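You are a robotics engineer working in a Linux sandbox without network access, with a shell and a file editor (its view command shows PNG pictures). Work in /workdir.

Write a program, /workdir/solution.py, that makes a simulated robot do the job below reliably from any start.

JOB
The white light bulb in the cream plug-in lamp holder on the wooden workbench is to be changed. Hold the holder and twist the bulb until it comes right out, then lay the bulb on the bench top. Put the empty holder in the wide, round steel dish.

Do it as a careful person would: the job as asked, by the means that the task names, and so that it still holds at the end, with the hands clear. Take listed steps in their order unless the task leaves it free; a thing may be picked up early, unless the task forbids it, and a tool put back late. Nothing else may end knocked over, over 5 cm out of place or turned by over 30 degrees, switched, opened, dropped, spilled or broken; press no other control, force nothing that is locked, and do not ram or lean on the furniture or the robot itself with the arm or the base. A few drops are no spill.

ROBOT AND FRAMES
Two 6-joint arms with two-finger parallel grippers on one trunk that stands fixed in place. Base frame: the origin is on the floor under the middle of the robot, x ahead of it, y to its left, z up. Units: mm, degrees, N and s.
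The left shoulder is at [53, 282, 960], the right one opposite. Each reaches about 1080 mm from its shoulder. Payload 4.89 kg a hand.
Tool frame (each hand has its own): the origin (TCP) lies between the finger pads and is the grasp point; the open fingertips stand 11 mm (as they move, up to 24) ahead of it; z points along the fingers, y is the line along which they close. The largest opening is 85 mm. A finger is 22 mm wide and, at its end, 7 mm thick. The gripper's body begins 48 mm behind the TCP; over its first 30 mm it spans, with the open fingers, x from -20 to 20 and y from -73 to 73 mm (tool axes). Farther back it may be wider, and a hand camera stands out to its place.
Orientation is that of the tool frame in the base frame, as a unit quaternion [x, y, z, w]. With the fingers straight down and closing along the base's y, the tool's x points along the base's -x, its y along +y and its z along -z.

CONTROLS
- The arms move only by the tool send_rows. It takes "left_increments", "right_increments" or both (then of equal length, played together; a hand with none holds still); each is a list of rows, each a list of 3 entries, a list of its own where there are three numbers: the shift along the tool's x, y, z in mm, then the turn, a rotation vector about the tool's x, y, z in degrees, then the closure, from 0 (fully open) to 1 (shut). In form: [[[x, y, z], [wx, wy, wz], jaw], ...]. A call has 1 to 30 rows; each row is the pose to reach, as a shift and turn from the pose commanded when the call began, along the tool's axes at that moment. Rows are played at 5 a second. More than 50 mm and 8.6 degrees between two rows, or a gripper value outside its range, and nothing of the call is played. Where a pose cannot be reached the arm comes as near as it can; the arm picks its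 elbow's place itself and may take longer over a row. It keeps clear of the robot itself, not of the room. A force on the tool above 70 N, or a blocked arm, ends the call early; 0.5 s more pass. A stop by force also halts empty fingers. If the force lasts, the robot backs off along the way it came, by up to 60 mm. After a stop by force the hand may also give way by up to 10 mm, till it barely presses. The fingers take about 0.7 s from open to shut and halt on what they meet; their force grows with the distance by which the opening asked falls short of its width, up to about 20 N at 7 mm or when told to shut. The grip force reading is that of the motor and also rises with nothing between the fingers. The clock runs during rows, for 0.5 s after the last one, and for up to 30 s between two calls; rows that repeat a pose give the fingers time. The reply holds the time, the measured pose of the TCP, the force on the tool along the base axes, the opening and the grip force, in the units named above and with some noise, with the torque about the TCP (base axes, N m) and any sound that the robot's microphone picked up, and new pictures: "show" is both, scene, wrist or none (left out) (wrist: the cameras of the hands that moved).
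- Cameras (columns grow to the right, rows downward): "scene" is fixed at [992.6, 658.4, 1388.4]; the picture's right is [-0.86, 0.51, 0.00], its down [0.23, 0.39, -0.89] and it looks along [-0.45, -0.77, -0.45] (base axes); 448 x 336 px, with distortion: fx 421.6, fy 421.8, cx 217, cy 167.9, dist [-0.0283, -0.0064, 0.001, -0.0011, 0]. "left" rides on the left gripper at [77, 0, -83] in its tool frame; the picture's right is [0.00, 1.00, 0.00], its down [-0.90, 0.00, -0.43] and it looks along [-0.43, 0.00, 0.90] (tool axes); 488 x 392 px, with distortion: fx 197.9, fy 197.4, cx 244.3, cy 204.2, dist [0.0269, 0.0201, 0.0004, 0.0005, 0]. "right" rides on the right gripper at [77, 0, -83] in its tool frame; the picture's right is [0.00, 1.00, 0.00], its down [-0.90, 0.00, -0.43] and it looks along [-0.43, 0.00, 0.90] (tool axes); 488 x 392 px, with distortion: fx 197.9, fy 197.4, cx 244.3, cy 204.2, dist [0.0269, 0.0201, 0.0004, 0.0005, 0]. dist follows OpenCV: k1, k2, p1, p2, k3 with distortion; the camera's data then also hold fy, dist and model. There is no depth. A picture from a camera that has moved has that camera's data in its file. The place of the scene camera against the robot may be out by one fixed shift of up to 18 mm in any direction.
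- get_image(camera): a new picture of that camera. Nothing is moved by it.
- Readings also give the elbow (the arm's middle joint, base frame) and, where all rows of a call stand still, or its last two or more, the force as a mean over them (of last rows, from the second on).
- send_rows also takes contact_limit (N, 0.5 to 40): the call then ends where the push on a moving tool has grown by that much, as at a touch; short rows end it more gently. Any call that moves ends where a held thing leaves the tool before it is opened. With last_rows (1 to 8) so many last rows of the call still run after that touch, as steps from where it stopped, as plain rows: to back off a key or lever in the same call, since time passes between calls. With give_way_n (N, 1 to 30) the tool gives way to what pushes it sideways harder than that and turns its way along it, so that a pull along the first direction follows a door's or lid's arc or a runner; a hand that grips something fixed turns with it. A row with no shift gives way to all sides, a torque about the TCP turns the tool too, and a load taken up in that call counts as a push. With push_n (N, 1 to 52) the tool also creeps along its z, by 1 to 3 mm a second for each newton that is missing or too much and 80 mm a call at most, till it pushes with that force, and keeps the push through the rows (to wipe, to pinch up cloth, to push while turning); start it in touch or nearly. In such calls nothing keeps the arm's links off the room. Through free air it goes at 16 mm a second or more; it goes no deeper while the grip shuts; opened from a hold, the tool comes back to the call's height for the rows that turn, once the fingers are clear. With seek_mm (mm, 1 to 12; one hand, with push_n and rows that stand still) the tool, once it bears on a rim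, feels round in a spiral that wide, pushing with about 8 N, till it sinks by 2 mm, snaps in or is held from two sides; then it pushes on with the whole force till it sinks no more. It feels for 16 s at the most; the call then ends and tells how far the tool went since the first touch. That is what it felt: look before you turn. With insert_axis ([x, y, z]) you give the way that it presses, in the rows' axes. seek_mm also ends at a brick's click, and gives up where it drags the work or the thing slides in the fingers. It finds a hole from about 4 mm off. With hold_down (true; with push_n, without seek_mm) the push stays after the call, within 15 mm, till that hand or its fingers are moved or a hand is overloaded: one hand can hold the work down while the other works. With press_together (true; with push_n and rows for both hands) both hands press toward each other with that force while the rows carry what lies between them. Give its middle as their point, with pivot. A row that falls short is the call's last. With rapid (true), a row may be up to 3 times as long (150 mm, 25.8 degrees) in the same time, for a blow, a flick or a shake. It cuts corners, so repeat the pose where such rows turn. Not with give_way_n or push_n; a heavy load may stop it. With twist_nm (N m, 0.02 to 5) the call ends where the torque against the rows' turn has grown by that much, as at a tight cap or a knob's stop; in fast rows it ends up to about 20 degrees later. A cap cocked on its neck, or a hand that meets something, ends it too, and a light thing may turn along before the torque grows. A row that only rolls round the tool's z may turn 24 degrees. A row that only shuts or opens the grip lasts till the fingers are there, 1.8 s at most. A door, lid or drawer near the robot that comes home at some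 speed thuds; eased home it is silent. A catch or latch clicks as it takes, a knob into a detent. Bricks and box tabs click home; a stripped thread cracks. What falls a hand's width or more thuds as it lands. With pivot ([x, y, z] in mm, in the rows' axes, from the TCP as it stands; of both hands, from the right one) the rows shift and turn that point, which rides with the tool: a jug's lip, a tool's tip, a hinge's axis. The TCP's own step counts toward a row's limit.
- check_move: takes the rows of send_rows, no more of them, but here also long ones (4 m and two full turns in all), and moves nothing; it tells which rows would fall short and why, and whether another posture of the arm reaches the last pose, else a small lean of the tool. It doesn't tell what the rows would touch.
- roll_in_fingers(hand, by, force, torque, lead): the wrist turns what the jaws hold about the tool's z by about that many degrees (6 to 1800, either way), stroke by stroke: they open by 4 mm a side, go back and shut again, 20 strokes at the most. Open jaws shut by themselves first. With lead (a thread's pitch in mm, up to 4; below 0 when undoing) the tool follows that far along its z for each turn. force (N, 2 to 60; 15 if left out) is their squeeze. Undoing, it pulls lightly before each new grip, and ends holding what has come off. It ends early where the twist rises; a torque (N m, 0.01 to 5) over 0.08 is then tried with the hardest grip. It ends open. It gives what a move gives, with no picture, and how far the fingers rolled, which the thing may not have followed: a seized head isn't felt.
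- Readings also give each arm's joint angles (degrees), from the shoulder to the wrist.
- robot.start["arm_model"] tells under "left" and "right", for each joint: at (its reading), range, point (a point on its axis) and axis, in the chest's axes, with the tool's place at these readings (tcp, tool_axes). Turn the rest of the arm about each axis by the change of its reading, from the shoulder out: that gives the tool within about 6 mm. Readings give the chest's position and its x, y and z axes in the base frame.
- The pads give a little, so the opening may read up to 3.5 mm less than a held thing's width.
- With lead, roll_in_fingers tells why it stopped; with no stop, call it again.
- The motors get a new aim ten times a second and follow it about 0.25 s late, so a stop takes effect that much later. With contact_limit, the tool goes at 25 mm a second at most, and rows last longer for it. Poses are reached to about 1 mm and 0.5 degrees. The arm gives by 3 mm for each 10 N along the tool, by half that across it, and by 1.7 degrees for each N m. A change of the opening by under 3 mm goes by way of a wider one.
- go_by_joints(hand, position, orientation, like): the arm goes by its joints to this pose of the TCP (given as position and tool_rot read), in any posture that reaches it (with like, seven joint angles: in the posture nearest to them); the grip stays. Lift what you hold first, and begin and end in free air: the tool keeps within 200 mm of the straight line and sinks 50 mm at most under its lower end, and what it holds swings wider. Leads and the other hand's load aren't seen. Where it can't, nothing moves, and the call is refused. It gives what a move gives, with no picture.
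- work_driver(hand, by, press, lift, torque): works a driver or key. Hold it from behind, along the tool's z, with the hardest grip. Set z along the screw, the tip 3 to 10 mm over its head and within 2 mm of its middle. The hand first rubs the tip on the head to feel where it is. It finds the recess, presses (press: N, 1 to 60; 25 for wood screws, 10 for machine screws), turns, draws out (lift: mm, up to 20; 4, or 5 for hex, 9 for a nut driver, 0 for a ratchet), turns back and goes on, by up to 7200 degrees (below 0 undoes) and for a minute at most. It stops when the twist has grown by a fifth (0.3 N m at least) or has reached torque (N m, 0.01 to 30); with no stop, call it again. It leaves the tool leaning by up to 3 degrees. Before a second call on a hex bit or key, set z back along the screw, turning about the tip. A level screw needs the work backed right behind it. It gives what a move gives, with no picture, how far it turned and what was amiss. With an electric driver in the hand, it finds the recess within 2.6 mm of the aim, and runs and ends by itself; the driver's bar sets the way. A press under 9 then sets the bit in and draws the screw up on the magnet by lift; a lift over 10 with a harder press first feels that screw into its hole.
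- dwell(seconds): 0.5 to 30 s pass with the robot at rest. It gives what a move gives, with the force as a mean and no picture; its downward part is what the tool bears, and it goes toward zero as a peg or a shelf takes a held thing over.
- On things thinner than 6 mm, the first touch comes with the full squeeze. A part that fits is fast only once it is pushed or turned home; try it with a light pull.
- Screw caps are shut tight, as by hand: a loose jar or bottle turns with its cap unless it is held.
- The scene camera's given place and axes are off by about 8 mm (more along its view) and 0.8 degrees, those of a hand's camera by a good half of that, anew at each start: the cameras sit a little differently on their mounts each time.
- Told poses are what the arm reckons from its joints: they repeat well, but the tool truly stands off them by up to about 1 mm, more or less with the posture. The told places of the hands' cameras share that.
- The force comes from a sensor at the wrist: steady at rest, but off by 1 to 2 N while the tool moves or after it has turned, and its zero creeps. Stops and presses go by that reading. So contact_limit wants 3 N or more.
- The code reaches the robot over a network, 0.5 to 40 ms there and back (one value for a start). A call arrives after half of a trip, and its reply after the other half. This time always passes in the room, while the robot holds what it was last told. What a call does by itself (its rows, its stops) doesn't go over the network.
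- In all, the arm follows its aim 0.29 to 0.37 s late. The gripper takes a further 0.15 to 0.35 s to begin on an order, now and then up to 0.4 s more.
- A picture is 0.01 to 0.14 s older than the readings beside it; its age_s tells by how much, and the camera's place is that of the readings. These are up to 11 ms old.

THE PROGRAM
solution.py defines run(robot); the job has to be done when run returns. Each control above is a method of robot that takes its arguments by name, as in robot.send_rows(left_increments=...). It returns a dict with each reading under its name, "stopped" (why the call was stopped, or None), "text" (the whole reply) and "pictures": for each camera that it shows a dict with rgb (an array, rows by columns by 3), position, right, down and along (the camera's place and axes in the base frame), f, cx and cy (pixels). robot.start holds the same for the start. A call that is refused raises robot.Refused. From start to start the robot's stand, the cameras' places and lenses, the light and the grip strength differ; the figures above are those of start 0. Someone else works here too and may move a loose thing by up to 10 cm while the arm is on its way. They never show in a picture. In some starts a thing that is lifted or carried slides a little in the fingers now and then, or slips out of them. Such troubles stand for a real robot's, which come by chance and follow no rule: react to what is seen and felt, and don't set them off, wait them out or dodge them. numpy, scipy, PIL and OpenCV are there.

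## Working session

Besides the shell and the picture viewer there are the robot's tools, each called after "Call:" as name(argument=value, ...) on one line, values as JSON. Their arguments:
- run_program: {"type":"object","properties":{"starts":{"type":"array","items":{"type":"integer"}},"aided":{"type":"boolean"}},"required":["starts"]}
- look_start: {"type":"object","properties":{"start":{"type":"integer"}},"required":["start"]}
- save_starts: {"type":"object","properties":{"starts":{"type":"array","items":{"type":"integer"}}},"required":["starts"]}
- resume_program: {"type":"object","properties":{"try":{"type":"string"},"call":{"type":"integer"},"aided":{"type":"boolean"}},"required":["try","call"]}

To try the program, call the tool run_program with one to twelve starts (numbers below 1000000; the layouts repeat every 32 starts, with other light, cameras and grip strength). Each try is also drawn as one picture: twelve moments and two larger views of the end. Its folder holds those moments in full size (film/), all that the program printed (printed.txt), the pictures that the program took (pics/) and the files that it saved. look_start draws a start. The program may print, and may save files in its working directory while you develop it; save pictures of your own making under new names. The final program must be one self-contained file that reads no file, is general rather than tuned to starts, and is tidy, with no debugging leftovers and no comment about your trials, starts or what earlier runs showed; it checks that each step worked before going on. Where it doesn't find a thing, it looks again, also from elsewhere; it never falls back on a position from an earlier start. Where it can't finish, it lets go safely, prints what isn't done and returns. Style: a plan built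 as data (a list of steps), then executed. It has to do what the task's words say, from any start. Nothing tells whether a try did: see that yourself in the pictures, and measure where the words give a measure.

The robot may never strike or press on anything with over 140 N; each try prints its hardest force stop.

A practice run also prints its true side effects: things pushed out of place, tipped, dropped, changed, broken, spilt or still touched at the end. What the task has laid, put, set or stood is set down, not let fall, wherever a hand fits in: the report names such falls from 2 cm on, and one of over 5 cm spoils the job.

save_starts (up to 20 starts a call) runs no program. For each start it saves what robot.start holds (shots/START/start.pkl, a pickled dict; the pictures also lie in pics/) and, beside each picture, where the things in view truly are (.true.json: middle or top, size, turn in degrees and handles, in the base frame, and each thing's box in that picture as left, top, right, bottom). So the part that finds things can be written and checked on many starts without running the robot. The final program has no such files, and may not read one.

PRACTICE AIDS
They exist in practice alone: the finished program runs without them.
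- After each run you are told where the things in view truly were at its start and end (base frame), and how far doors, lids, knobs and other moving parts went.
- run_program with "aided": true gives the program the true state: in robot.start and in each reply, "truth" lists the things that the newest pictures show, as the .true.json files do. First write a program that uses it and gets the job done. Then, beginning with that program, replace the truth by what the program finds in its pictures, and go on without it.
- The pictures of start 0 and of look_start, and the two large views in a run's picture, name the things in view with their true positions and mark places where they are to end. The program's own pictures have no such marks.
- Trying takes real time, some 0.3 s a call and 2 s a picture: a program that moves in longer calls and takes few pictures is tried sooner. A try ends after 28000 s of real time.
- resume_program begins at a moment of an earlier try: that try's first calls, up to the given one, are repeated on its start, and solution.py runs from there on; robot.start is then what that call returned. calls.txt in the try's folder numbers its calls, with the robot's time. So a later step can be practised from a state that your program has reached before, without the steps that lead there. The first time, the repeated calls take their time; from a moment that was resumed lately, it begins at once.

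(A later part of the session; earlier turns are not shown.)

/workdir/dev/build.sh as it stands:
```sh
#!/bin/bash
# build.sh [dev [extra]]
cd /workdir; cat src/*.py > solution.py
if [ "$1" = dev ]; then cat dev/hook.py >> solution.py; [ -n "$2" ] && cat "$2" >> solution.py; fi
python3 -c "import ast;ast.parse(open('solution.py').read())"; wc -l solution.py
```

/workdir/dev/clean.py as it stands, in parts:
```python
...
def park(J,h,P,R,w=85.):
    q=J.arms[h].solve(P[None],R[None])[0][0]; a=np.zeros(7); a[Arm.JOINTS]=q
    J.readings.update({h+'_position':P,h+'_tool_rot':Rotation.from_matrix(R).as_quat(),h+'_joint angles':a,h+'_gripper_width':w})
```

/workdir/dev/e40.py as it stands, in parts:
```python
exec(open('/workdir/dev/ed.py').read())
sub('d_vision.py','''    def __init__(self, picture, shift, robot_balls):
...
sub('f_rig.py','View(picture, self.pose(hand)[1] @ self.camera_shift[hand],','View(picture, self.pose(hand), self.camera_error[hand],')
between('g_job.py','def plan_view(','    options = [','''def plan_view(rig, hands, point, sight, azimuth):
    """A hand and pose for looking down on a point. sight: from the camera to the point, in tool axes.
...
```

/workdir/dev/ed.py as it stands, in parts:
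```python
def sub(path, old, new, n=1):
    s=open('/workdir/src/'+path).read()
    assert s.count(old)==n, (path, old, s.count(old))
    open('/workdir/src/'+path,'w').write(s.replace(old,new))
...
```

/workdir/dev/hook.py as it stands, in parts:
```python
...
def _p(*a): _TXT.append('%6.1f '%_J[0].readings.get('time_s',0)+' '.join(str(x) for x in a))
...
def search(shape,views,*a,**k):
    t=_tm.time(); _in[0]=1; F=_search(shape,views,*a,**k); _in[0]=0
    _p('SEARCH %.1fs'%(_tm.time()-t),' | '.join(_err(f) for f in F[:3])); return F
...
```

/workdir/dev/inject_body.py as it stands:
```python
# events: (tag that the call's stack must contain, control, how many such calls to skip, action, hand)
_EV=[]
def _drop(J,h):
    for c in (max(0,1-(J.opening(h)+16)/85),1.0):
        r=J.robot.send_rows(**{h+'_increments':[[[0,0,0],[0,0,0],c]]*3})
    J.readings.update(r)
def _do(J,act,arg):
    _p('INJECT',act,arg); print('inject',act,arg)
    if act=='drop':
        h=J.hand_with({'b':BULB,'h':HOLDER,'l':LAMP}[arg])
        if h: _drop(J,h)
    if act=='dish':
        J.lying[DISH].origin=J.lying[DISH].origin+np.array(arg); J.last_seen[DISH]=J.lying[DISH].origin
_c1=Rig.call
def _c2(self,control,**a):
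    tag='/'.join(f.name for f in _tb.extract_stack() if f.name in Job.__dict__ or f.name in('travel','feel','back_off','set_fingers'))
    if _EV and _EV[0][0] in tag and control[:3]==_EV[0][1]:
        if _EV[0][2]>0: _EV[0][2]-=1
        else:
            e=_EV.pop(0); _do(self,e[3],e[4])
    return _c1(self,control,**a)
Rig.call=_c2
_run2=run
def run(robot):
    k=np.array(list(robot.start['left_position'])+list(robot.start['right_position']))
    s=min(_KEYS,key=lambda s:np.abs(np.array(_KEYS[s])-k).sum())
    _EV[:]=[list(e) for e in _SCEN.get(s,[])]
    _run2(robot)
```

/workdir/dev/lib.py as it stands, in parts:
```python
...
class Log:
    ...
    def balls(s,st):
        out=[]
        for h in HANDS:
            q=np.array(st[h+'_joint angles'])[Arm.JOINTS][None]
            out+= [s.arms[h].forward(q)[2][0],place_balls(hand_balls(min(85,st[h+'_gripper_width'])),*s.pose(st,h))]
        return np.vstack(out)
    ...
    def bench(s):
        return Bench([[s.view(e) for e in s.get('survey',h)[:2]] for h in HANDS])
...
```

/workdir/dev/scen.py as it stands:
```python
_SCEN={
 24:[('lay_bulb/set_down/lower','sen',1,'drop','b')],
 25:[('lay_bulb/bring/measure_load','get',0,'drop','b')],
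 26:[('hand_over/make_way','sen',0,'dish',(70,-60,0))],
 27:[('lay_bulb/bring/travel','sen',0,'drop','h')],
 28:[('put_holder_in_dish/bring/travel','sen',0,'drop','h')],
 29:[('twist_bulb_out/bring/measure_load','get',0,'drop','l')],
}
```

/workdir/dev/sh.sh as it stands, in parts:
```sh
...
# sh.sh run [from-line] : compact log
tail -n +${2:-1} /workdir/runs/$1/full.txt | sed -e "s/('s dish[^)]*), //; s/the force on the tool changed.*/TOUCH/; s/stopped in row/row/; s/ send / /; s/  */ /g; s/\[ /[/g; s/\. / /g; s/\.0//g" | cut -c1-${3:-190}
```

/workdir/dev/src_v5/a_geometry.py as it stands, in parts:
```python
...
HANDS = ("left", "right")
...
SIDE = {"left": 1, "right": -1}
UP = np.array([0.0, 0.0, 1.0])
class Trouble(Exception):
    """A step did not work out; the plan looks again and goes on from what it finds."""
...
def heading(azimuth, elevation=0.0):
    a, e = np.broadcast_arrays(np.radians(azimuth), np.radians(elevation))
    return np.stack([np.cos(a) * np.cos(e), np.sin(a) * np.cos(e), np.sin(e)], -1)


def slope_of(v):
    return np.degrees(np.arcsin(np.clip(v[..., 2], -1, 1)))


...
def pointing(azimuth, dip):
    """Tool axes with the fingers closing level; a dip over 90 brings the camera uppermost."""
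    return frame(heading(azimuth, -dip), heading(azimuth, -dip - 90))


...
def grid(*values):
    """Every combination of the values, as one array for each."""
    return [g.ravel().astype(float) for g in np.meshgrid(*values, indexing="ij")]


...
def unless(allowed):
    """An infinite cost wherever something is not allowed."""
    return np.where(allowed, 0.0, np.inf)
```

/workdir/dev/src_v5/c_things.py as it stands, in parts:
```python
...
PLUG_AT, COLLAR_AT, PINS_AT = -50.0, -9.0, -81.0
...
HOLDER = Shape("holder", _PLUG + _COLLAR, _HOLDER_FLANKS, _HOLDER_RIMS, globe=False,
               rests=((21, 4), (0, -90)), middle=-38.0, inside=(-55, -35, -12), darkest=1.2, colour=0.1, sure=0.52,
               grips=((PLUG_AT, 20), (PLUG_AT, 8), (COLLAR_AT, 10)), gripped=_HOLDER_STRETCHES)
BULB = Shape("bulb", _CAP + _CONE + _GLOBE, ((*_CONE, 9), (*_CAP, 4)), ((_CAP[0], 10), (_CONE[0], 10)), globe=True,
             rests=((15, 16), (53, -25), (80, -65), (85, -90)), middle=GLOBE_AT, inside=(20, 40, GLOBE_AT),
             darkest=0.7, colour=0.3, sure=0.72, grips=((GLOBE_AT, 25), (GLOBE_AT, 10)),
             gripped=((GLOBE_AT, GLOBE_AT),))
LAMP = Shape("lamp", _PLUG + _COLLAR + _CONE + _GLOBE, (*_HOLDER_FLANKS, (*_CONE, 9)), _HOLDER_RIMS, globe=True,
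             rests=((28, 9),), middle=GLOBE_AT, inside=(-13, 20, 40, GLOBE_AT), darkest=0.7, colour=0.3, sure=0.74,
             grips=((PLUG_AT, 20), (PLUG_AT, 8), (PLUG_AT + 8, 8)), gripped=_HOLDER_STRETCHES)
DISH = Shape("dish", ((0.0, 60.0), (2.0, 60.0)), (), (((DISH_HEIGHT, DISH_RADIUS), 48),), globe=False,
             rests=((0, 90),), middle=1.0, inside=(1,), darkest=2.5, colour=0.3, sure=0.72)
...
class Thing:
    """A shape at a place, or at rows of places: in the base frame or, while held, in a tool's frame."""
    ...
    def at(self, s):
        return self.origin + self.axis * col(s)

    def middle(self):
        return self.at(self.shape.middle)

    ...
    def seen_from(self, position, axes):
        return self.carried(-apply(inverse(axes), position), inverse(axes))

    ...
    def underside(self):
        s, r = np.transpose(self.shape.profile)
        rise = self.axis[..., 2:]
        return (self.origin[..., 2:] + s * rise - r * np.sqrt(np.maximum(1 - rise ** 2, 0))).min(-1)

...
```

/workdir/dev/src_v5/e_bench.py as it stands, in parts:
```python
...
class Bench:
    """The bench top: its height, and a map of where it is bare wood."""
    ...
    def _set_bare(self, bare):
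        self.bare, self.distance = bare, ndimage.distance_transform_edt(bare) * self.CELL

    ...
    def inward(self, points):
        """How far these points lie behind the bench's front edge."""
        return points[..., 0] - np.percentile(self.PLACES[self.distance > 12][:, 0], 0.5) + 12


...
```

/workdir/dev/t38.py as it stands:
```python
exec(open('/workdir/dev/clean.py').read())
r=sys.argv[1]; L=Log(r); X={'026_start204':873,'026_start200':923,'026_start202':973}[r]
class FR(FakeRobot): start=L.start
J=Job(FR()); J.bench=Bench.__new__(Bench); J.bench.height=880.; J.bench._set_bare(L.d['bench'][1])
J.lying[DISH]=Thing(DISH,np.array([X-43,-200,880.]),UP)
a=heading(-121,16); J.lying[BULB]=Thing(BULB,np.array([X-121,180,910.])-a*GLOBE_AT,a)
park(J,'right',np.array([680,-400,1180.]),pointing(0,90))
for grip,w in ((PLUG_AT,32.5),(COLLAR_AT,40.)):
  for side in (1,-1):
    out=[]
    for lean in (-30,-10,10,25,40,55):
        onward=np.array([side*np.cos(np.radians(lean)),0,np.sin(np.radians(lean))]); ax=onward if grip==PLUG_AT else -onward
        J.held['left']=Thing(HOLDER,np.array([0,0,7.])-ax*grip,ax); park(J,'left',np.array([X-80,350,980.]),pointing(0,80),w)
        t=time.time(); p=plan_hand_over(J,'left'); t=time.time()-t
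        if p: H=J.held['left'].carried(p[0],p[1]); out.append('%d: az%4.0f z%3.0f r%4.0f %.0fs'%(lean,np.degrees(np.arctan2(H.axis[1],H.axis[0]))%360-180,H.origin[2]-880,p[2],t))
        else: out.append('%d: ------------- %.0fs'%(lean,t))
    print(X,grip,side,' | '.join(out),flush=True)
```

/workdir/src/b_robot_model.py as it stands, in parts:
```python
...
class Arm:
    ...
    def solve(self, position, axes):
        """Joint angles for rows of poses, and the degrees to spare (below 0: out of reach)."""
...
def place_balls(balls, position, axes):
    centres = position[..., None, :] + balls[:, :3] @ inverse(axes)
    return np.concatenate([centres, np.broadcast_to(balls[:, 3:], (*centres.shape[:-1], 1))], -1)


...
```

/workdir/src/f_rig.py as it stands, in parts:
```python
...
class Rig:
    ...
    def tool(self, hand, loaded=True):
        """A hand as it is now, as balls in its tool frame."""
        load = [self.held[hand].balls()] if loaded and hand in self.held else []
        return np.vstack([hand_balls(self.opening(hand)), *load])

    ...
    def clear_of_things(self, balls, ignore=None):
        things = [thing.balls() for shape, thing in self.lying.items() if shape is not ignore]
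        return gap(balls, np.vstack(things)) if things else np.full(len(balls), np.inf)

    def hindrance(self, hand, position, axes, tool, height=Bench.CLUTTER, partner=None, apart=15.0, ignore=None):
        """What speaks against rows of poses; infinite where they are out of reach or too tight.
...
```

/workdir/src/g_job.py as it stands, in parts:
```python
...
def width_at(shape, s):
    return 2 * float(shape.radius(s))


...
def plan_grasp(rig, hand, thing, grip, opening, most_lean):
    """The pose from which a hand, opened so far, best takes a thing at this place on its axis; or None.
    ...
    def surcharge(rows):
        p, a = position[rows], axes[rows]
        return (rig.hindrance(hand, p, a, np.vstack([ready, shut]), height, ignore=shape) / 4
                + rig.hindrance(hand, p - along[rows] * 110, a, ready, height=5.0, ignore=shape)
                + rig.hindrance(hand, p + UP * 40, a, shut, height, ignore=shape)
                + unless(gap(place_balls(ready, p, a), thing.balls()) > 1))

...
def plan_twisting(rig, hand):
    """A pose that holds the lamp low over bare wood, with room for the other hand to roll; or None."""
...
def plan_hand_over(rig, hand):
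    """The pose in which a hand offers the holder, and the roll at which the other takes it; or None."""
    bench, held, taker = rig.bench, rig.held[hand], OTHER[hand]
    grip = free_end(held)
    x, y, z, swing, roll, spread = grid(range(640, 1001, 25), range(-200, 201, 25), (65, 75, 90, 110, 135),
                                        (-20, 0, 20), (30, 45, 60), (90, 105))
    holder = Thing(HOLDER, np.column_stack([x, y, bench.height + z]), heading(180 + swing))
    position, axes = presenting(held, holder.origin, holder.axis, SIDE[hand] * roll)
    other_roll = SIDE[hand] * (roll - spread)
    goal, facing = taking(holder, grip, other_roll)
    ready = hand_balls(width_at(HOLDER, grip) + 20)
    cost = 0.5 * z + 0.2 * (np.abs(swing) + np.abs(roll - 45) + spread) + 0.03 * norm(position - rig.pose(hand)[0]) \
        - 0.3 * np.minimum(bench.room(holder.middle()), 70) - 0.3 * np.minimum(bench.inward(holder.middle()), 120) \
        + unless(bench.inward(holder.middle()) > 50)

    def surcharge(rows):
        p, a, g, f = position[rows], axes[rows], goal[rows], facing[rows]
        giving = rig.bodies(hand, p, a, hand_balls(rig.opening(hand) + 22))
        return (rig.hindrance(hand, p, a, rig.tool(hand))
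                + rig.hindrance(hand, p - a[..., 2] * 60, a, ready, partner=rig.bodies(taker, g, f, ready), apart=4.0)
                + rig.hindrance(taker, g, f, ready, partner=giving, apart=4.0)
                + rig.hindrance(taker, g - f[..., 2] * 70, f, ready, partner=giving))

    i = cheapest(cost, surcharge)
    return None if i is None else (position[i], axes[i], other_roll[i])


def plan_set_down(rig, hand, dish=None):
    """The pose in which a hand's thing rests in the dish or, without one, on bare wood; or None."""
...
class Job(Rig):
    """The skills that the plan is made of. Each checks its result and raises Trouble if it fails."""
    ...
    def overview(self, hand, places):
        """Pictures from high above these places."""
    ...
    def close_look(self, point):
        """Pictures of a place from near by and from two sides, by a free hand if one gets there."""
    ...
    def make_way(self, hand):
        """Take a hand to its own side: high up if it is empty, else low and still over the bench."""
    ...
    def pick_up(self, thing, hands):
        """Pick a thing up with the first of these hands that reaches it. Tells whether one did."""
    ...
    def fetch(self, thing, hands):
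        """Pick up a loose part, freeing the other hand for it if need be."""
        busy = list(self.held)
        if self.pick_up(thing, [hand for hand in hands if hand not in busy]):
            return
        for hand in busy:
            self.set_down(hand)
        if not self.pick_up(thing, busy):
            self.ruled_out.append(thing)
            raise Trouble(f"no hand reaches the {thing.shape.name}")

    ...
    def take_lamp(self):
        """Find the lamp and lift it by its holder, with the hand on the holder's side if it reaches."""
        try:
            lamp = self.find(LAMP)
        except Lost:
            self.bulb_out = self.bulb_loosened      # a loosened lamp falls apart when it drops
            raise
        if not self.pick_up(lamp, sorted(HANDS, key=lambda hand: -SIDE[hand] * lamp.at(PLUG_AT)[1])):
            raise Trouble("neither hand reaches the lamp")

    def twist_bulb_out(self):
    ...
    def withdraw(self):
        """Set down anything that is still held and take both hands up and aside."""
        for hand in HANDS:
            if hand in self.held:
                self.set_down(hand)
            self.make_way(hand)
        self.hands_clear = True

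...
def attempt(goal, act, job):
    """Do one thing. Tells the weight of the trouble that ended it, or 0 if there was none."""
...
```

```bash
cd /workdir; python3 - <<'E'
exec(open('/workdir/dev/ed.py').read())
sub('g_job.py','''    x, y, z, swing, roll, spread = grid(range(640, 1001, 25), range(-200, 201, 25), (65, 75, 90, 110, 135),
                                        (-20, 0, 20), (30, 45, 60), (90, 105))
    holder = Thing(HOLDER, np.column_stack([x, y, bench.height + z]), heading(180 + swing))
''','''    x, y, z, swing, slope, roll, spread = grid(range(640, 1001, 25), range(-200, 201, 25), (65, 75, 90, 110, 135),
                                               (-20, 0, 20, 40), (-25, 0, 25), (30, 45, 60), (90, 105))
    holder = Thing(HOLDER, np.column_stack([x, y, bench.height + z]), heading(180 + SIDE[hand] * swing, slope))
''')
sub('g_job.py','''        + unless(bench.inward(holder.middle()) > 50)

''','''        + 0.6 * np.abs(slope) + unless(bench.inward(holder.middle()) > 50)
    rows = np.flatnonzero(np.isfinite(cost))
    cost[rows] += unless(rig.arms[hand].solve(position[rows], axes[rows])[1] > 0) \\
        + unless(rig.arms[taker].solve(goal[rows], facing[rows])[1] > 0)

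''')
s=open('/workdir/dev/t38.py').read().replace("az%4.0f z%3.0f","az%4.0f s%3.0f z%3.0f").replace("%360-180,","%360-180,slope_of(H.axis),")
open('/workdir/dev/t38.py','w').write(s)
E
(python3 dev/t38.py 026_start202 > dev/o0.txt 2>&1 & python3 dev/t38.py 026_start200 > dev/o1.txt 2>&1; wait); cat dev/o0.txt dev/o1.txt
```

```text
973 -50.0 1 -30: ------------- 44s | -10: az   0 s -0 z 75 r -45 1s | 10: az  20 s  0 z 75 r -45 1s | 25: az  20 s -0 z 90 r -30 1s | 40: az  40 s-25 z 65 r -30 1s | 55: az  40 s-25 z 75 r -30 1s
973 -50.0 -1 -30: ------------- 37s | -10: az  20 s -0 z 75 r -45 1s | 10: az  20 s  0 z 75 r -45 2s | 25: az  20 s -0 z 90 r -30 1s | 40: az  40 s  0 z 75 r -45 1s | 55: az  40 s-25 z 75 r -30 1s
973 -9.0 1 -30: ------------- 1s | -10: az -20 s-25 z 65 r -45 1s | 10: az -20 s-25 z 90 r -60 1s | 25: az -20 s-25 z 90 r -60 2s | 40: az -20 s -0 z 75 r -45 1s | 55: az -20 s -0 z 90 r -60 2s
973 -9.0 -1 -30: ------------- 1s | -10: az -20 s-25 z 65 r -45 1s | 10: az -20 s-25 z 65 r -45 1s | 25: az -20 s-25 z 65 r -60 1s | 40: az -20 s -0 z 75 r -45 1s | 55: az -20 s -0 z 90 r -60 1s
923 -50.0 1 -30: ------------- 68s | -10: az  20 s -0 z 75 r -45 1s | 10: az  20 s  0 z 75 r -45 1s | 25: az  20 s -0 z 75 r -45 1s | 40: az  40 s  0 z 75 r -45 1s | 55: az  40 s-25 z 65 r -30 1s
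923 -50.0 -1 -30: ------------- 54s | -10: az  20 s -0 z 75 r -45 1s | 10: az   0 s  0 z 90 r -30 1s | 25: az  20 s -0 z 75 r -30 0s | 40: az  40 s  0 z 90 r -30 1s | 55: az  40 s-25 z 65 r -30 1s
923 -9.0 1 -30: ------------- 2s | -10: az -20 s-25 z 65 r -45 1s | 10: az -20 s-25 z 65 r -45 1s | 25: az -20 s  0 z110 r -60 2s | 40: az -20 s -0 z 75 r -45 1s | 55: az -20 s -0 z110 r -60 3s
923 -9.0 -1 -30: ------------- 3s | -10: az -20 s-25 z 65 r -45 1s | 10: az -20 s-25 z 65 r -45 1s | 25: az -20 s-25 z 65 r -60 1s | 40: az -20 s -0 z 75 r -45 1s | 55: az -20 s -0 z 90 r -60 1s
```

```bash
cd /workdir; python3 - <<'E'
exec(open('/workdir/dev/ed.py').read())
sub('g_job.py','''        p, a = position[rows], axes[rows]
        return (rig.hindrance(hand, p, a, open_hand, height=floor - bench.height + 1, ignore=DISH if dish else None)
                + rig.hindrance(hand, p + UP * 60, a, rig.tool(hand), height=5.0)
''','''        p, a, ignore = position[rows], axes[rows], DISH if dish else None
        apart = rig.clear_of_things(place_balls(held.balls(), p, a), ignore)
        return (rig.hindrance(hand, p, a, open_hand, height=floor - bench.height + 1, ignore=ignore)
                + rig.hindrance(hand, p + UP * 60, a, rig.tool(hand), height=5.0)
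                + np.maximum(45 - apart, 0) + unless(apart > 12)
''')
sub('g_job.py','''        if not self.pick_up(lamp, sorted(HANDS, key=lambda hand: -SIDE[hand] * lamp.at(PLUG_AT)[1])):
            raise Trouble("neither hand reaches the lamp")
''','''        self.fetch(lamp, sorted(HANDS, key=lambda hand: -SIDE[hand] * lamp.at(PLUG_AT)[1]))
''')
sub('g_job.py','"""Pick up a loose part, freeing the other hand for it if need be."""','"""Pick a thing up, freeing the other hand for it if need be."""')
E
cat > dev/t39.py <<'E'
exec(open('/workdir/dev/clean.py').read())
r=sys.argv[1]; L=Log(r); X={'026_start204':873,'026_start200':923,'026_start202':973}[r]
class FR(FakeRobot): start=L.start
J=Job(FR()); J.bench=Bench.__new__(Bench); J.bench.height=880.; J.bench._set_bare(L.d['bench'][1])
J.lying[DISH]=Thing(DISH,np.array([X-43,-200,880.]),UP)
park(J,'right',np.array([680,-400,1180.]),pointing(0,90))
for plug,az in (((1000,180),-80),((1040,200),-65),((1060,230),-55),((1075,260),-45),((1093,289),-36),((1105,280),-30),((1115,280),-25),((1060,160),-20),((1080,200),0),((1050,250),-100),((1060,250),-140),((1090,200),-70)):
    ax=heading(az,9); lamp=Thing(LAMP,np.array([*plug,897.])-ax*PLUG_AT,ax); lamp.origin[2]-=lamp.underside()-880; J.lying[LAMP]=lamp; J.held.clear()
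    for lean,(grip,spare) in product((35,62),LAMP.grips):
        g=plan_grasp(J,'left',lamp,grip,width_at(LAMP,grip)+spare,lean)
        if g: break
    if not g: print(X,plug,az,'no grasp'); continue
    del J.lying[LAMP]; J.held['left']=lamp.seen_from(*g); park(J,'left',g[0]+UP*36,g[1],32.5); h=J.held['left']
    tw=plan_twisting(J,'left'); sd=plan_set_down(J,'left'); h.shape=HOLDER; ho=plan_hand_over(J,'left')
    print(X,plug,az,'grip',grip,spare,'dip %.0f lean %.0f side %d'%(-slope_of(g[1][:,2]),np.degrees(np.arcsin(h.axis[2])),np.sign(h.axis[0])),'twist',tw and tw[0],'down',sd and sd[0],'over',ho and ho[0],flush=True)
E
(python3 dev/t39.py 026_start202 > dev/o0.txt 2>&1 & python3 dev/t39.py 026_start200 > dev/o1.txt 2>&1; wait); cat dev/o0.txt dev/o1.txt
```

```text
973 (1000, 180) -80 grip -50.0 20 dip 69 lean 3 side 1 twist [931.  249.3 962.6] down [827.6 264.1 914.2] over [890.8 211.3 966.3]
973 (1040, 200) -65 grip -50.0 20 dip 49 lean 32 side 1 twist [908.7 276.3 955.6] down [838.9 221.8 908.6] over [878.5 192.5 962.8]
973 (1060, 230) -55 grip -50.0 20 dip 49 lean 32 side 1 twist [908.7 276.2 955.6] down [839.  221.8 908.6] over [878.5 192.5 962.8]
973 (1075, 260) -45 grip -50.0 20 dip 49 lean 31 side 1 twist [908.9 278.9 956.9] down [837.2 221.1 911. ] over [878.5 194.9 964.7]
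973 (1093, 289) -36 grip -50.0 20 dip 49 lean 31 side 1 twist [908.9 278.9 957. ] down [837.3 221.2 911.1] over [878.4 194.9 964.7]
973 (1105, 280) -30 grip -50.0 20 dip 49 lean 30 side 1 twist [908.7 278.7 957.3] down [837.7 221.3 911.3] over [878.1 194.8 964.8]
973 (1115, 280) -25 grip -50.0 20 dip 45 lean 35 side 1 twist [897.5 282.1 956.1] down [836.7 221.  910.3] over [879.3 195.1 964.3]
973 (1060, 160) -20 grip -50.0 20 dip 53 lean 28 side 1 twist [908.4 275.9 956.3] down [839.5 222.  909.1] over [877.7 192.3 963.1]
973 (1080, 200) 0 grip -50.0 20 dip 49 lean 32 side -1 twist [909.2 277.4 979.4] down [832.2 260.  915.1] over [908.  225.8 984. ]
973 (1050, 250) -100 no grasp
973 (1060, 250) -140 grip -42.0 8 dip 57 lean -37 side -1 twist None down [920.4 247.2 913.4] over None
973 (1090, 200) -70 no grasp
923 (1000, 180) -80 grip -50.0 20 dip 69 lean 3 side 1 twist [881.  324.3 962.6] down [884.5 261.6 914.2] over [865.8 211.3 966.3]
923 (1040, 200) -65 grip -50.0 20 dip 53 lean 26 side 1 twist [883.4 328.3 958.1] down [870.5 269.7 911.8] over [840.2 229.1 965.1]
923 (1060, 230) -55 grip -50.0 20 dip 49 lean 32 side 1 twist [883.7 326.2 955.6] down [870.2 269.  908.6] over [853.5 242.5 962.8]
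923 (1075, 260) -45 grip -50.0 20 dip 49 lean 31 side 1 twist [883.9 328.9 956.9] down [870.9 270.8 911. ] over [853.5 244.9 964.7]
923 (1093, 289) -36 grip -50.0 20 dip 49 lean 31 side 1 twist [883.9 328.9 957. ] down [870.8 270.7 911.1] over [853.4 244.9 964.7]
923 (1105, 280) -30 grip -50.0 20 dip 49 lean 30 side 1 twist [883.7 328.7 957.3] down [870.7 270.3 911.3] over [840.4 231.1 961.9]
923 (1115, 280) -25 grip -50.0 20 dip 45 lean 35 side 1 twist [884.2 329.2 956.1] down [852.7 221.  910.3] over [854.3 245.1 964.3]
923 (1060, 160) -20 grip -50.0 20 dip 53 lean 28 side 1 twist [883.3 325.9 956.4] down [855.6 222.  909.1] over [839.9 226.8 963.1]
923 (1080, 200) 0 grip -50.0 20 dip 49 lean 32 side -1 twist [883.7 326.3 975.5] down [881.9 263.4 908.6] over [840.2 203.4 960.5]
923 (1050, 250) -100 no grasp
923 (1060, 250) -140 grip -42.0 8 dip 57 lean -37 side -1 twist None down [872.4 247.2 913.4] over None
923 (1090, 200) -70 no grasp
```

```bash
cd /workdir; cat > dev/x_far.py <<'E'

_run4=run
def _far(robot):
    job=Job(robot); attempt('survey',Job.survey,job)
    for places in Job.SURVEYS[1:]:
        for hand in HANDS:
            views=job.overview(hand,places); job.make_way(hand); _p('OVER',hand,places,len(views))
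            for s in (LAMP,BULB,HOLDER): search(s,views,job.bench)
    for pt in ((1200,350),(1190,-250),(1018,520),(1140,520),(1058,-190),(1140,-470)):
        views=job.close_look(np.array(pt,float)); _p('CLOSE',pt,len(views))
        for s in (LAMP,BULB,HOLDER): views and search(s,views,job.bench,np.array(pt,float))
    job.withdraw()
def run(robot):
    global _run
    if abs(robot.start['left_position'][0]-544)<1.5 and abs(robot.start['right_position'][0]-532)<1.5: _run=_far
    _run4(robot)
E
cat dev/keys.py dev/scen.py dev/inject_body.py dev/x_far.py > dev/inject.py; dev/build.sh dev dev/inject.py
```

```text
1692 solution.py
```

Call:
run_program(starts=[3,24,25,27,28,29], aided=true)

```text
start 3: the program ran to its end; ended at 281 s after 78 calls; force stops 0; side effects: none; picture: runs/028_start3/film.png
truly, at the start (base frame, mm): plug-in lamp holder middle [873.0, 133.0, 901.0], turned 56.0 degrees; steel parts dish middle [830.0, -200.0, 901.0], turned 0.0 degrees; order card middle [743.0, -350.0, 880.0], turned -96.0 degrees; pencil middle [723.0, 30.0, 884.0], turned -82.0 degrees
truly, at the end (base frame, mm): plug-in lamp holder middle [873.0, 133.0, 901.0], turned 56.0 degrees; steel parts dish middle [830.0, -200.0, 901.0], turned 0.0 degrees; order card middle [743.0, -350.0, 880.0], turned -96.0 degrees; sanding block middle [798.0, 510.0, 895.0], turned -20.0 degrees; order card middle [768.0, -510.0, 880.0], turned -86.0 degrees; ink pad middle [898.0, -380.0, 888.0], turned 0.0 degrees; rubber stamp middle [898.0, -510.0, 919.0], turned -85.0 degrees; bare pine moulding middle [913.0, 350.0, 888.0], turned 90.0 degrees; vice jaw middle [683.0, 770.0, 950.0], slid to -0.0 (shut 0.0, open 80.0)
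truly, parts that move: left finishing bench drawer slides from 0 (shut) to 385 (open) mm: 0 at the start, 0 to 0 on the way, 0 at the end; vice jaw slides from 0 (shut) to 80 (open) mm: -0 at the start, -0 to -0 on the way, -0 at the end; right finishing bench drawer slides from 0 (shut) to 385 (open) mm: 0 at the start, 0 to 0 on the way, 0 at the end; parcel scale tare button slides from 0 (shut) to 2 (open) mm: -0 at the start, -0 to -0 on the way, -0 at the end; glass cleaner trigger turns from 0 (shut) to 20 (open) degrees: -0 at the start, -0 to -0 on the way, -0 at the end; vice screw bar turns from 0 (shut) to 200 (open) degrees: -0 at the start, -0 to -0 on the way, -0 at the end

start 24: the program ran to its end; ended at 428 s after 159 calls; force stops 0; side effects: none; picture: runs/028_start24/film.png
truly, at the start (base frame, mm): plug-in lamp holder middle [923.0, 133.0, 901.0], turned 56.0 degrees; steel parts dish middle [880.0, -200.0, 901.0], turned 0.0 degrees
truly, at the end (base frame, mm): plug-in lamp holder middle [882.0, -202.0, 912.0], turned 87.0 degrees; steel parts dish middle [880.0, -200.0, 901.0], turned 0.0 degrees; order card middle [793.0, -350.0, 880.0], turned -96.0 degrees; order card middle [818.0, -510.0, 880.0], turned -86.0 degrees; ink pad middle [948.0, -380.0, 888.0], turned 0.0 degrees; rubber stamp middle [948.0, -510.0, 919.0], turned -85.0 degrees; bare pine moulding middle [963.0, 350.0, 888.0], turned 90.0 degrees; light bulb middle [977.0, 236.0, 905.0], turned 121.0 degrees
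truly, parts that move: vice jaw slides from 0 (shut) to 80 (open) mm: -0 at the start, -0 to -0 on the way, -0 at the end; parcel scale tare button slides from 0 (shut) to 2 (open) mm: -0 at the start, -0 to -0 on the way, -0 at the end; glass cleaner trigger turns from 0 (shut) to 20 (open) degrees: -0 at the start, -0 to -0 on the way, -0 at the end; vice screw bar turns from 0 (shut) to 200 (open) degrees: -0 at the start, -0 to -0 on the way, -0 at the end
inject drop b
lay the bulb on the bench top: the bulb is gone from the right hand
Done: the bulb lies on the bench top and the empty holder is in the dish.

start 25: the program ran to its end; ended at 737 s after 255 calls; force stops 0; side effects: none; picture: runs/028_start25/film.png
truly, at the start (base frame, mm): plug-in lamp holder middle [923.0, 133.0, 901.0], turned 56.0 degrees; steel parts dish middle [880.0, -200.0, 901.0], turned 0.0 degrees; pencil middle [773.0, 30.0, 884.0], turned -82.0 degrees; order card middle [793.0, -350.0, 880.0], turned -96.0 degrees
truly, at the end (base frame, mm): plug-in lamp holder middle [894.0, 266.0, 898.0], turned 73.0 degrees; steel parts dish middle [880.0, -200.0, 901.0], turned 0.0 degrees; order card middle [793.0, -350.0, 880.0], turned -96.0 degrees; light bulb middle [801.0, 205.0, 928.0], turned -105.0 degrees; order card middle [818.0, -510.0, 880.0], turned -86.0 degrees; ink pad middle [948.0, -380.0, 888.0], turned 0.0 degrees; rubber stamp middle [948.0, -510.0, 919.0], turned -85.0 degrees; bare pine moulding middle [963.0, 350.0, 888.0], turned 90.0 degrees
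truly, parts that move: vice jaw slides from 0 (shut) to 80 (open) mm: -0 at the start, -0 to -0 on the way, -0 at the end; glass cleaner trigger turns from 0 (shut) to 20 (open) degrees: -0 at the start, -0 to -0 on the way, -0 at the end; parcel scale tare button slides from 0 (shut) to 2 (open) mm: -0 at the start, -0 to -0 on the way, -0 at the end; vice screw bar turns from 0 (shut) to 200 (open) degrees: -0 at the start, -0 to -0 on the way, -0 at the end
inject drop b
lay the bulb on the bench top: the bulb is gone from the right hand
lay the bulb on the bench top: the bulb sat badly in the right hand and has been set down
see that the bulb lies there: the bulb is not lying flat on the bench top
lay the bulb on the bench top: the bulb sat badly in the right hand and has been set down
see that the bulb lies there: the bulb is not lying flat on the bench top
lay the bulb on the bench top: the bulb sat badly in the right hand and has been set down
see that the bulb lies there: the bulb is not lying flat on the bench top
lay the bulb on the bench top: the bulb sat badly in the right hand and has been set down
see that the bulb lies there: the bulb is not lying flat on the bench top
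lay the bulb on the bench top: the bulb sat badly in the right hand and has been set down
see that the bulb lies there: the bulb is not lying flat on the bench top
lay the bulb on the bench top: the bulb sat badly in the right hand and has been set down
see that the bulb lies there: the bulb is not lying flat on the bench top
see that the bulb lies there: the bulb is not lying flat on the bench top
lay the bulb on the bench top: the bulb sat badly in the right hand and has been set down
see that the bulb lies there: the bulb is not lying flat on the bench top
Not done: lay the bulb on the bench top; see that the bulb lies there; put the holder in the dish.

start 27: the program ran to its end; ended at 380 s after 132 calls; force stops 0; side effects: none; picture: runs/028_start27/film.png
truly, at the start (base frame, mm): plug-in lamp holder middle [923.0, 133.0, 901.0], turned 56.0 degrees; steel parts dish middle [880.0, -200.0, 901.0], turned 0.0 degrees; pencil middle [773.0, 30.0, 884.0], turned -82.0 degrees
truly, at the end (base frame, mm): plug-in lamp holder middle [888.0, -207.0, 912.0], turned 10.0 degrees; steel parts dish middle [880.0, -200.0, 901.0], turned 0.0 degrees; order card middle [793.0, -350.0, 880.0], turned -96.0 degrees; order card middle [818.0, -510.0, 880.0], turned -86.0 degrees; light bulb middle [816.0, 204.0, 905.0], turned 110.0 degrees; rubber stamp middle [948.0, -510.0, 919.0], turned -85.0 degrees; ink pad middle [948.0, -380.0, 888.0], turned 0.0 degrees; bare pine moulding middle [963.0, 350.0, 888.0], turned 90.0 degrees
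truly, parts that move: vice jaw slides from 0 (shut) to 80 (open) mm: -0 at the start, -0 to -0 on the way, -0 at the end; glass cleaner trigger turns from 0 (shut) to 20 (open) degrees: -0 at the start, -0 to -0 on the way, -0 at the end; parcel scale tare button slides from 0 (shut) to 2 (open) mm: -0 at the start, -0 to -0 on the way, -0 at the end; vice screw bar turns from 0 (shut) to 200 (open) degrees: -0 at the start, -0 to -0 on the way, -0 at the end
inject drop h
lay the bulb on the bench top: the holder is gone from the left hand
put the holder in the dish: the left hand met something on its way to the holder
put the holder in the dish: the left hand met something on its way to the holder
Done: the bulb lies on the bench top and the empty holder is in the dish.

start 28: the program ran to its end; ended at 333 s after 117 calls; force stops 0; side effects: none; picture: runs/028_start28/film.png
truly, at the start (base frame, mm): plug-in lamp holder middle [923.0, 133.0, 901.0], turned 56.0 degrees; steel parts dish middle [880.0, -200.0, 901.0], turned 0.0 degrees
truly, at the end (base frame, mm): plug-in lamp holder middle [880.0, -199.0, 912.0], turned 92.0 degrees; steel parts dish middle [880.0, -200.0, 901.0], turned 0.0 degrees; light bulb middle [748.0, 296.0, 905.0], turned -89.0 degrees; order card middle [793.0, -350.0, 880.0], turned -96.0 degrees; order card middle [818.0, -510.0, 880.0], turned -86.0 degrees; sanding block middle [848.0, 510.0, 895.0], turned -20.0 degrees; ink pad middle [948.0, -380.0, 888.0], turned 0.0 degrees; rubber stamp middle [948.0, -510.0, 919.0], turned -85.0 degrees; bare pine moulding middle [963.0, 350.0, 888.0], turned 90.0 degrees; vice jaw middle [733.0, 770.0, 950.0], slid to -0.0 (shut 0.0, open 80.0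)
truly, parts that move: vice jaw slides from 0 (shut) to 80 (open) mm: -0 at the start, -0 to -0 on the way, -0 at the end; glass cleaner trigger turns from 0 (shut) to 20 (open) degrees: -0 at the start, -0 to -0 on the way, -0 at the end; parcel scale tare button slides from 0 (shut) to 2 (open) mm: -0 at the start, -0 to -0 on the way, -0 at the end; vice screw bar turns from 0 (shut) to 200 (open) degrees: -0 at the start, -0 to -0 on the way, -0 at the end
inject drop h
put the holder in the dish: the holder is gone from the right hand
Done: the bulb lies on the bench top and the empty holder is in the dish.

start 29: the program ran to its end; ended at 277 s after 78 calls; force stops 0; side effects: none; picture: runs/028_start29/film.png
truly, at the start (base frame, mm): plug-in lamp holder middle [923.0, 133.0, 901.0], turned 56.0 degrees; steel parts dish middle [880.0, -200.0, 901.0], turned 0.0 degrees; order card middle [793.0, -350.0, 880.0], turned -96.0 degrees; pencil middle [773.0, 30.0, 884.0], turned -82.0 degrees
truly, at the end (base frame, mm): plug-in lamp holder middle [923.0, 133.0, 901.0], turned 56.0 degrees; steel parts dish middle [880.0, -200.0, 901.0], turned 0.0 degrees; order card middle [793.0, -350.0, 880.0], turned -96.0 degrees; order card middle [818.0, -510.0, 880.0], turned -86.0 degrees; sanding block middle [848.0, 510.0, 895.0], turned -20.0 degrees; ink pad middle [948.0, -380.0, 888.0], turned 0.0 degrees; rubber stamp middle [948.0, -510.0, 919.0], turned -85.0 degrees; bare pine moulding middle [963.0, 350.0, 888.0], turned 90.0 degrees; vice jaw middle [733.0, 770.0, 950.0], slid to -0.0 (shut 0.0, open 80.0); vice screw bar middle [658.0, 770.0, 926.0], turned to -0.0 degrees (shut 0.0, open 200.0)
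truly, parts that move: vice jaw slides from 0 (shut) to 80 (open) mm: -0 at the start, -0 to -0 on the way, -0 at the end; glass cleaner trigger turns from 0 (shut) to 20 (open) degrees: -0 at the start, -0 to -0 on the way, -0 at the end; parcel scale tare button slides from 0 (shut) to 2 (open) mm: -0 at the start, -0 to -0 on the way, -0 at the end; vice screw bar turns from 0 (shut) to 200 (open) degrees: -0 at the start, -0 to -0 on the way, -0 at the end
```

```bash
cd /workdir; f(){ sed -e "s/('s dish[^)]*), //; s/  */ /g; s/\[ /[/g; s/\. / /g; s/\.0 / /g"; }; grep -c OVER runs/028_start29/full.txt; for s in 3 29; do grep "OVER\|CLOSE\|SEARCH" runs/028_start$s/full.txt | python3 -c "
import sys,re
for l in sys.stdin:
    if 'SEARCH' in l: print('   ',' '.join('%s%s(%d,%d)'%(a[0],m,float(x),float(y)) for a,m,x,y in re.findall(r'(\w+) m=(\S+) at \[\s*(\S+)\s+(\S+)',l)),end='')
    else: print('\n'+l[7:30].strip(),end='')
"; echo; break; done; sed -n '/INJECT/,$p' runs/028_start25/full.txt | grep -v " send \| dwel " | f | cut -c1-210 | head -60
```

```text
4
    l0.88(872,133) l0.64(965,53) l0.49(958,-316)    d1.16(829,-197)
OVER left ((760, 160),    l0.79(871,133) l0.51(768,-80) l0.50(757,-42)    b0.65(1282,351) b0.60(1259,370) b0.59(823,-22)    h0.41(835,49) h0.41(720,-152) h0.40(929,58)
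OVER right ((760, 160),    l0.87(869,130) l0.54(945,-356) l0.53(783,-512)    b0.69(877,-318) b0.66(872,59) b0.63(879,-332)    h0.53(741,-364) h0.47(779,-461) h0.47(749,-455)
OVER left ((820, 480),    l0.60(1294,273) l0.49(758,108) l0.47(731,124)    b0.58(1269,309) b0.58(794,159) b0.55(814,162)    h0.35(803,141) h0.35(1017,516) h0.35(984,532)
OVER right ((820, 480),    l0.51(755,-426) l0.48(780,-472) l0.48(757,-425)    b0.58(750,-334) b0.58(738,-323) b0.57(731,-350)    h0.48(739,-323) h0.46(1046,-465) h0.45(746,-402)
CLOSE (1200, 350) 1    l0.51(1312,297) l0.51(1348,290) l0.48(1299,269)    b0.69(1284,323) b0.61(1272,331) b0.60(1254,349)    h0.35(1216,341) h0.30(1260,344) h0.29(1204,337)
CLOSE (1190, -250) 2    l0.50(1255,-205) l0.49(1080,-461) l0.48(1257,-190)    b0.60(1261,-254) b0.60(1291,-264) b0.60(1305,-266)    h0.33(1275,-277) h0.32(1285,-277) h0.31(1081,-401)
CLOSE (1018, 520) 2    l0.30(1005,448) l0.30(986,438) l0.29(1086,473)    b0.47(1009,523) b0.44(1003,532) b0.39(1028,516)    h0.30(1018,522) h0.29(931,443) h0.28(896,436)
CLOSE (1140, 520) 2    l0.40(982,438) l0.37(927,503) l0.36(1250,309)    b0.49(1005,511) b0.47(1021,528) b0.45(1009,513)    h0.46(1019,529) h0.29(1196,377) h0.25(1019,511)
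CLOSE (1058, -190) 2    l0.50(1002,-422) l0.44(997,-402) l0.41(901,-317)    b0.56(977,-352) b0.52(968,-332) b0.49(928,-84)    h0.41(973,-67) h0.38(983,-68) h0.36(948,-78)
CLOSE (1140, -470) 2    l0.45(1026,-536) l0.43(1046,-432) l0.42(1117,-516)    b0.55(1052,-469) b0.46(1052,-457) b0.45(1051,-454)    h0.45(1046,-460) h0.40(1043,-478) h0.39(1046,-464)
 147.3 INJECT drop b
 151.4 #43 PIC 16 lay_bulb/bring/measure_load right [('holder', [879.0, 409.0, 947.0], 62), ('t bulb', [803.0, 150.0, 929.0], 180)]
 151.4 TROUBLE
 151.4 STEP recover bench 880.5
 162.1 OK
 162.1 STEP lay the bulb on the bench top bench 880.5
 167.3 #48 PIC 17 lay_bulb/find/close_look right [('holder', [879.0, 410.0, 947.0], 62), ('t bulb', [803.0, 150.0, 929.0], 180)]
 170 #50 PIC 18 lay_bulb/find/close_look right [('holder', [879.0, 409.0, 947.0], 62), ('t bulb', [803.0, 150.0, 929.0], 180)]
 170 SEARCH 2.0s bulb m=0.92 at [803.2 150.4 929.7] az 1 sl -89 err [0.2 0.4 0.7] | bulb m=0.80 at [822 148.4 904.4] az 174 sl 17 err [19 -1.6 -24.6] | bulb m=0.77 at [822.4 155.8 914.8] az -165 sl -18 err [19.
 170 PLAN plan_grasp 0.1s [803.5 150.4 910.2]
 178.1 #52 PIC 19 lay_bulb/fetch/pick_up/correct_aim/still_there right [('holder', [879.0, 409.0, 947.0], 62), ('t bulb', [803.0, 150.0, 929.0], 180)]
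 178.1 FIT bulb m=0.62 at [802.8 150.8 927.1] az -96 sl -89 err [-0.2 0.8 -1.9]
 178.1 FIT bulb m=0.62 at [802.8 150.8 927 ] az -96 sl -89 err [-0.2 0.8 -2 ]
 182.1 #54 PIC 20 lay_bulb/fetch/pick_up/correct_aim/still_there right [('holder', [879.0, 409.0, 947.0], 62), ('t bulb', [803.0, 150.0, 929.0], 180)]
 182.1 FIT bulb m=0.77 at [802.5 150 930.7] az 77 sl -90 err [-0.5 0 1.7]
 182.1 FIT bulb m=0.77 at [802.5 150 930.7] az 79 sl -90 err [-0.5 0 1.7]
 188.7 #58 PIC 21 lay_bulb/fetch/pick_up/measure_load right [('holder', [879.0, 409.0, 947.0], 62), ('t bulb', [803.0, 151.0, 965.0], 179)]
 188.7 FIT bulb m=0.47 at [802.2 149.8 967.4] az -153 sl -89 err [-0.8 -1.2 2.4] shift 2
 188.7 PLAN plan_set_down 1.3s None
 188.7 PLAN plan_set_down 1.5s None
 188.7 PLAN plan_set_down 1.5s None
 188.7 PLAN plan_set_down 1.4s None
 203.7 TROUBLE
 203.7 STEP recover bench 880.5
 213.8 OK
 213.8 STEP see that the bulb lies there bench 880.5
 218.6 #66 PIC 22 check_bulb/find/close_look right [('holder', [879.0, 409.0, 947.0], 62), ('t bulb', [802.0, 151.0, 929.0], 180)]
 220.7 #68 PIC 23 check_bulb/find/close_look right [('holder', [879.0, 409.0, 947.0], 62), ('t bulb', [802.0, 151.0, 929.0], 180)]
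 220.7 SEARCH 1.8s bulb m=0.87 at [802.5 151.1 929 ] az 15 sl -89 err [0.5 0.1 0 ] | bulb m=0.62 at [816.1 159.9 921.4] az -147 sl -32 err [14.1 8.9 -7.6] | bulb m=0.61 at [776.5 16.4 942.1] az -8 sl -55 err [-
 220.7 TROUBLE
 220.7 STEP recover bench 880.5
 232.4 OK
 232.4 STEP lay the bulb on the bench top bench 880.5
 237.2 #73 PIC 24 lay_bulb/find/close_look right [('holder', [879.0, 410.0, 947.0], 62), ('t bulb', [802.0, 151.0, 929.0], 180)]
 239.2 #75 PIC 25 lay_bulb/find/close_look right [('holder', [879.0, 409.0, 947.0], 62), ('t bulb', [802.0, 151.0, 929.0], 180)]
 239.2 SEARCH 2.0s bulb m=0.86 at [802.8 151.1 928.9] az 3 sl -89 err [0.8 0.1 -0.1] | bulb m=0.73 at [821.9 150.7 907 ] az 179 sl 9 err [19.9 -0.3 -22 ] | bulb m=0.64 at [818.8 161.6 914.5] az -146 sl -18 err 
 239.2 PLAN plan_grasp 0.1s [803 151.1 909.4]
 247 #77 PIC 26 lay_bulb/fetch/pick_up/correct_aim/still_there right [('holder', [879.0, 409.0, 947.0], 62), ('t bulb', [802.0, 151.0, 929.0], 180)]
 247 FIT bulb m=0.62 at [801.1 151.2 927 ] az -102 sl -89 err [-0.9 0.2 -2 ]
 247 FIT bulb m=0.62 at [801.1 151.2 927.1] az -103 sl -89 err [-0.9 0.2 -1.9]
 251 #79 PIC 27 lay_bulb/fetch/pick_up/correct_aim/still_there right [('holder', [879.0, 409.0, 947.0], 62), ('t bulb', [802.0, 151.0, 929.0], 180)]
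 251 FIT bulb m=0.73 at [801.2 150.2 930.3] az 119 sl -90 err [-0.8 -0.8 1.3]
 251 FIT bulb m=0.74 at [801.2 150.2 930.3] az 117 sl -90 err [-0.8 -0.8 1.3]
 258.1 #83 PIC 28 lay_bulb/fetch/pick_up/measure_load right [('holder', [879.0, 409.0, 947.0], 62), ('t bulb', [802.0, 151.0, 965.0], 179)]
 258.1 FIT bulb m=0.46 at [800.7 150 966.3] az -131 sl -89 err [-1.3 -1 1.3] shift 2
 258.1 PLAN plan_set_down 1.6s None
 258.1 PLAN plan_set_down 1.5s None
 258.1 PLAN plan_set_down 1.8s None
 258.1 PLAN plan_set_down 1.8s None
 273.8 TROUBLE
 273.8 STEP recover bench 880.5
 283.9 OK
 283.9 STEP see that the bulb lies there bench 880.5
 288.7 #91 PIC 29 check_bulb/find/close_look right [('holder', [879.0, 410.0, 947.0], 62), ('t bulb', [801.0, 151.0, 929.0], 180)]
 290.7 #93 PIC 30 check_bulb/find/close_look right [('holder', [879.0, 409.0, 947.0], 62), ('t bulb', [801.0, 151.0, 929.0], 180)]
 290.7 SEARCH 1.7s bulb m=0.86 at [801.5 151.1 929.1] az 8 sl -89 err [0.5 0.1 0.1] | bulb m=0.63 at [812.2 158.1 924.7] az -146 sl -51 err [11.2 7.1 -4.3] | bulb m=0.61 at [776.5 11.3 941.1] az -13 sl -54 err 
 290.7 TROUBLE
 290.7 STEP recover bench 880.5
 302.5 OK
 302.5 STEP lay the bulb on the bench top bench 880.5
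```

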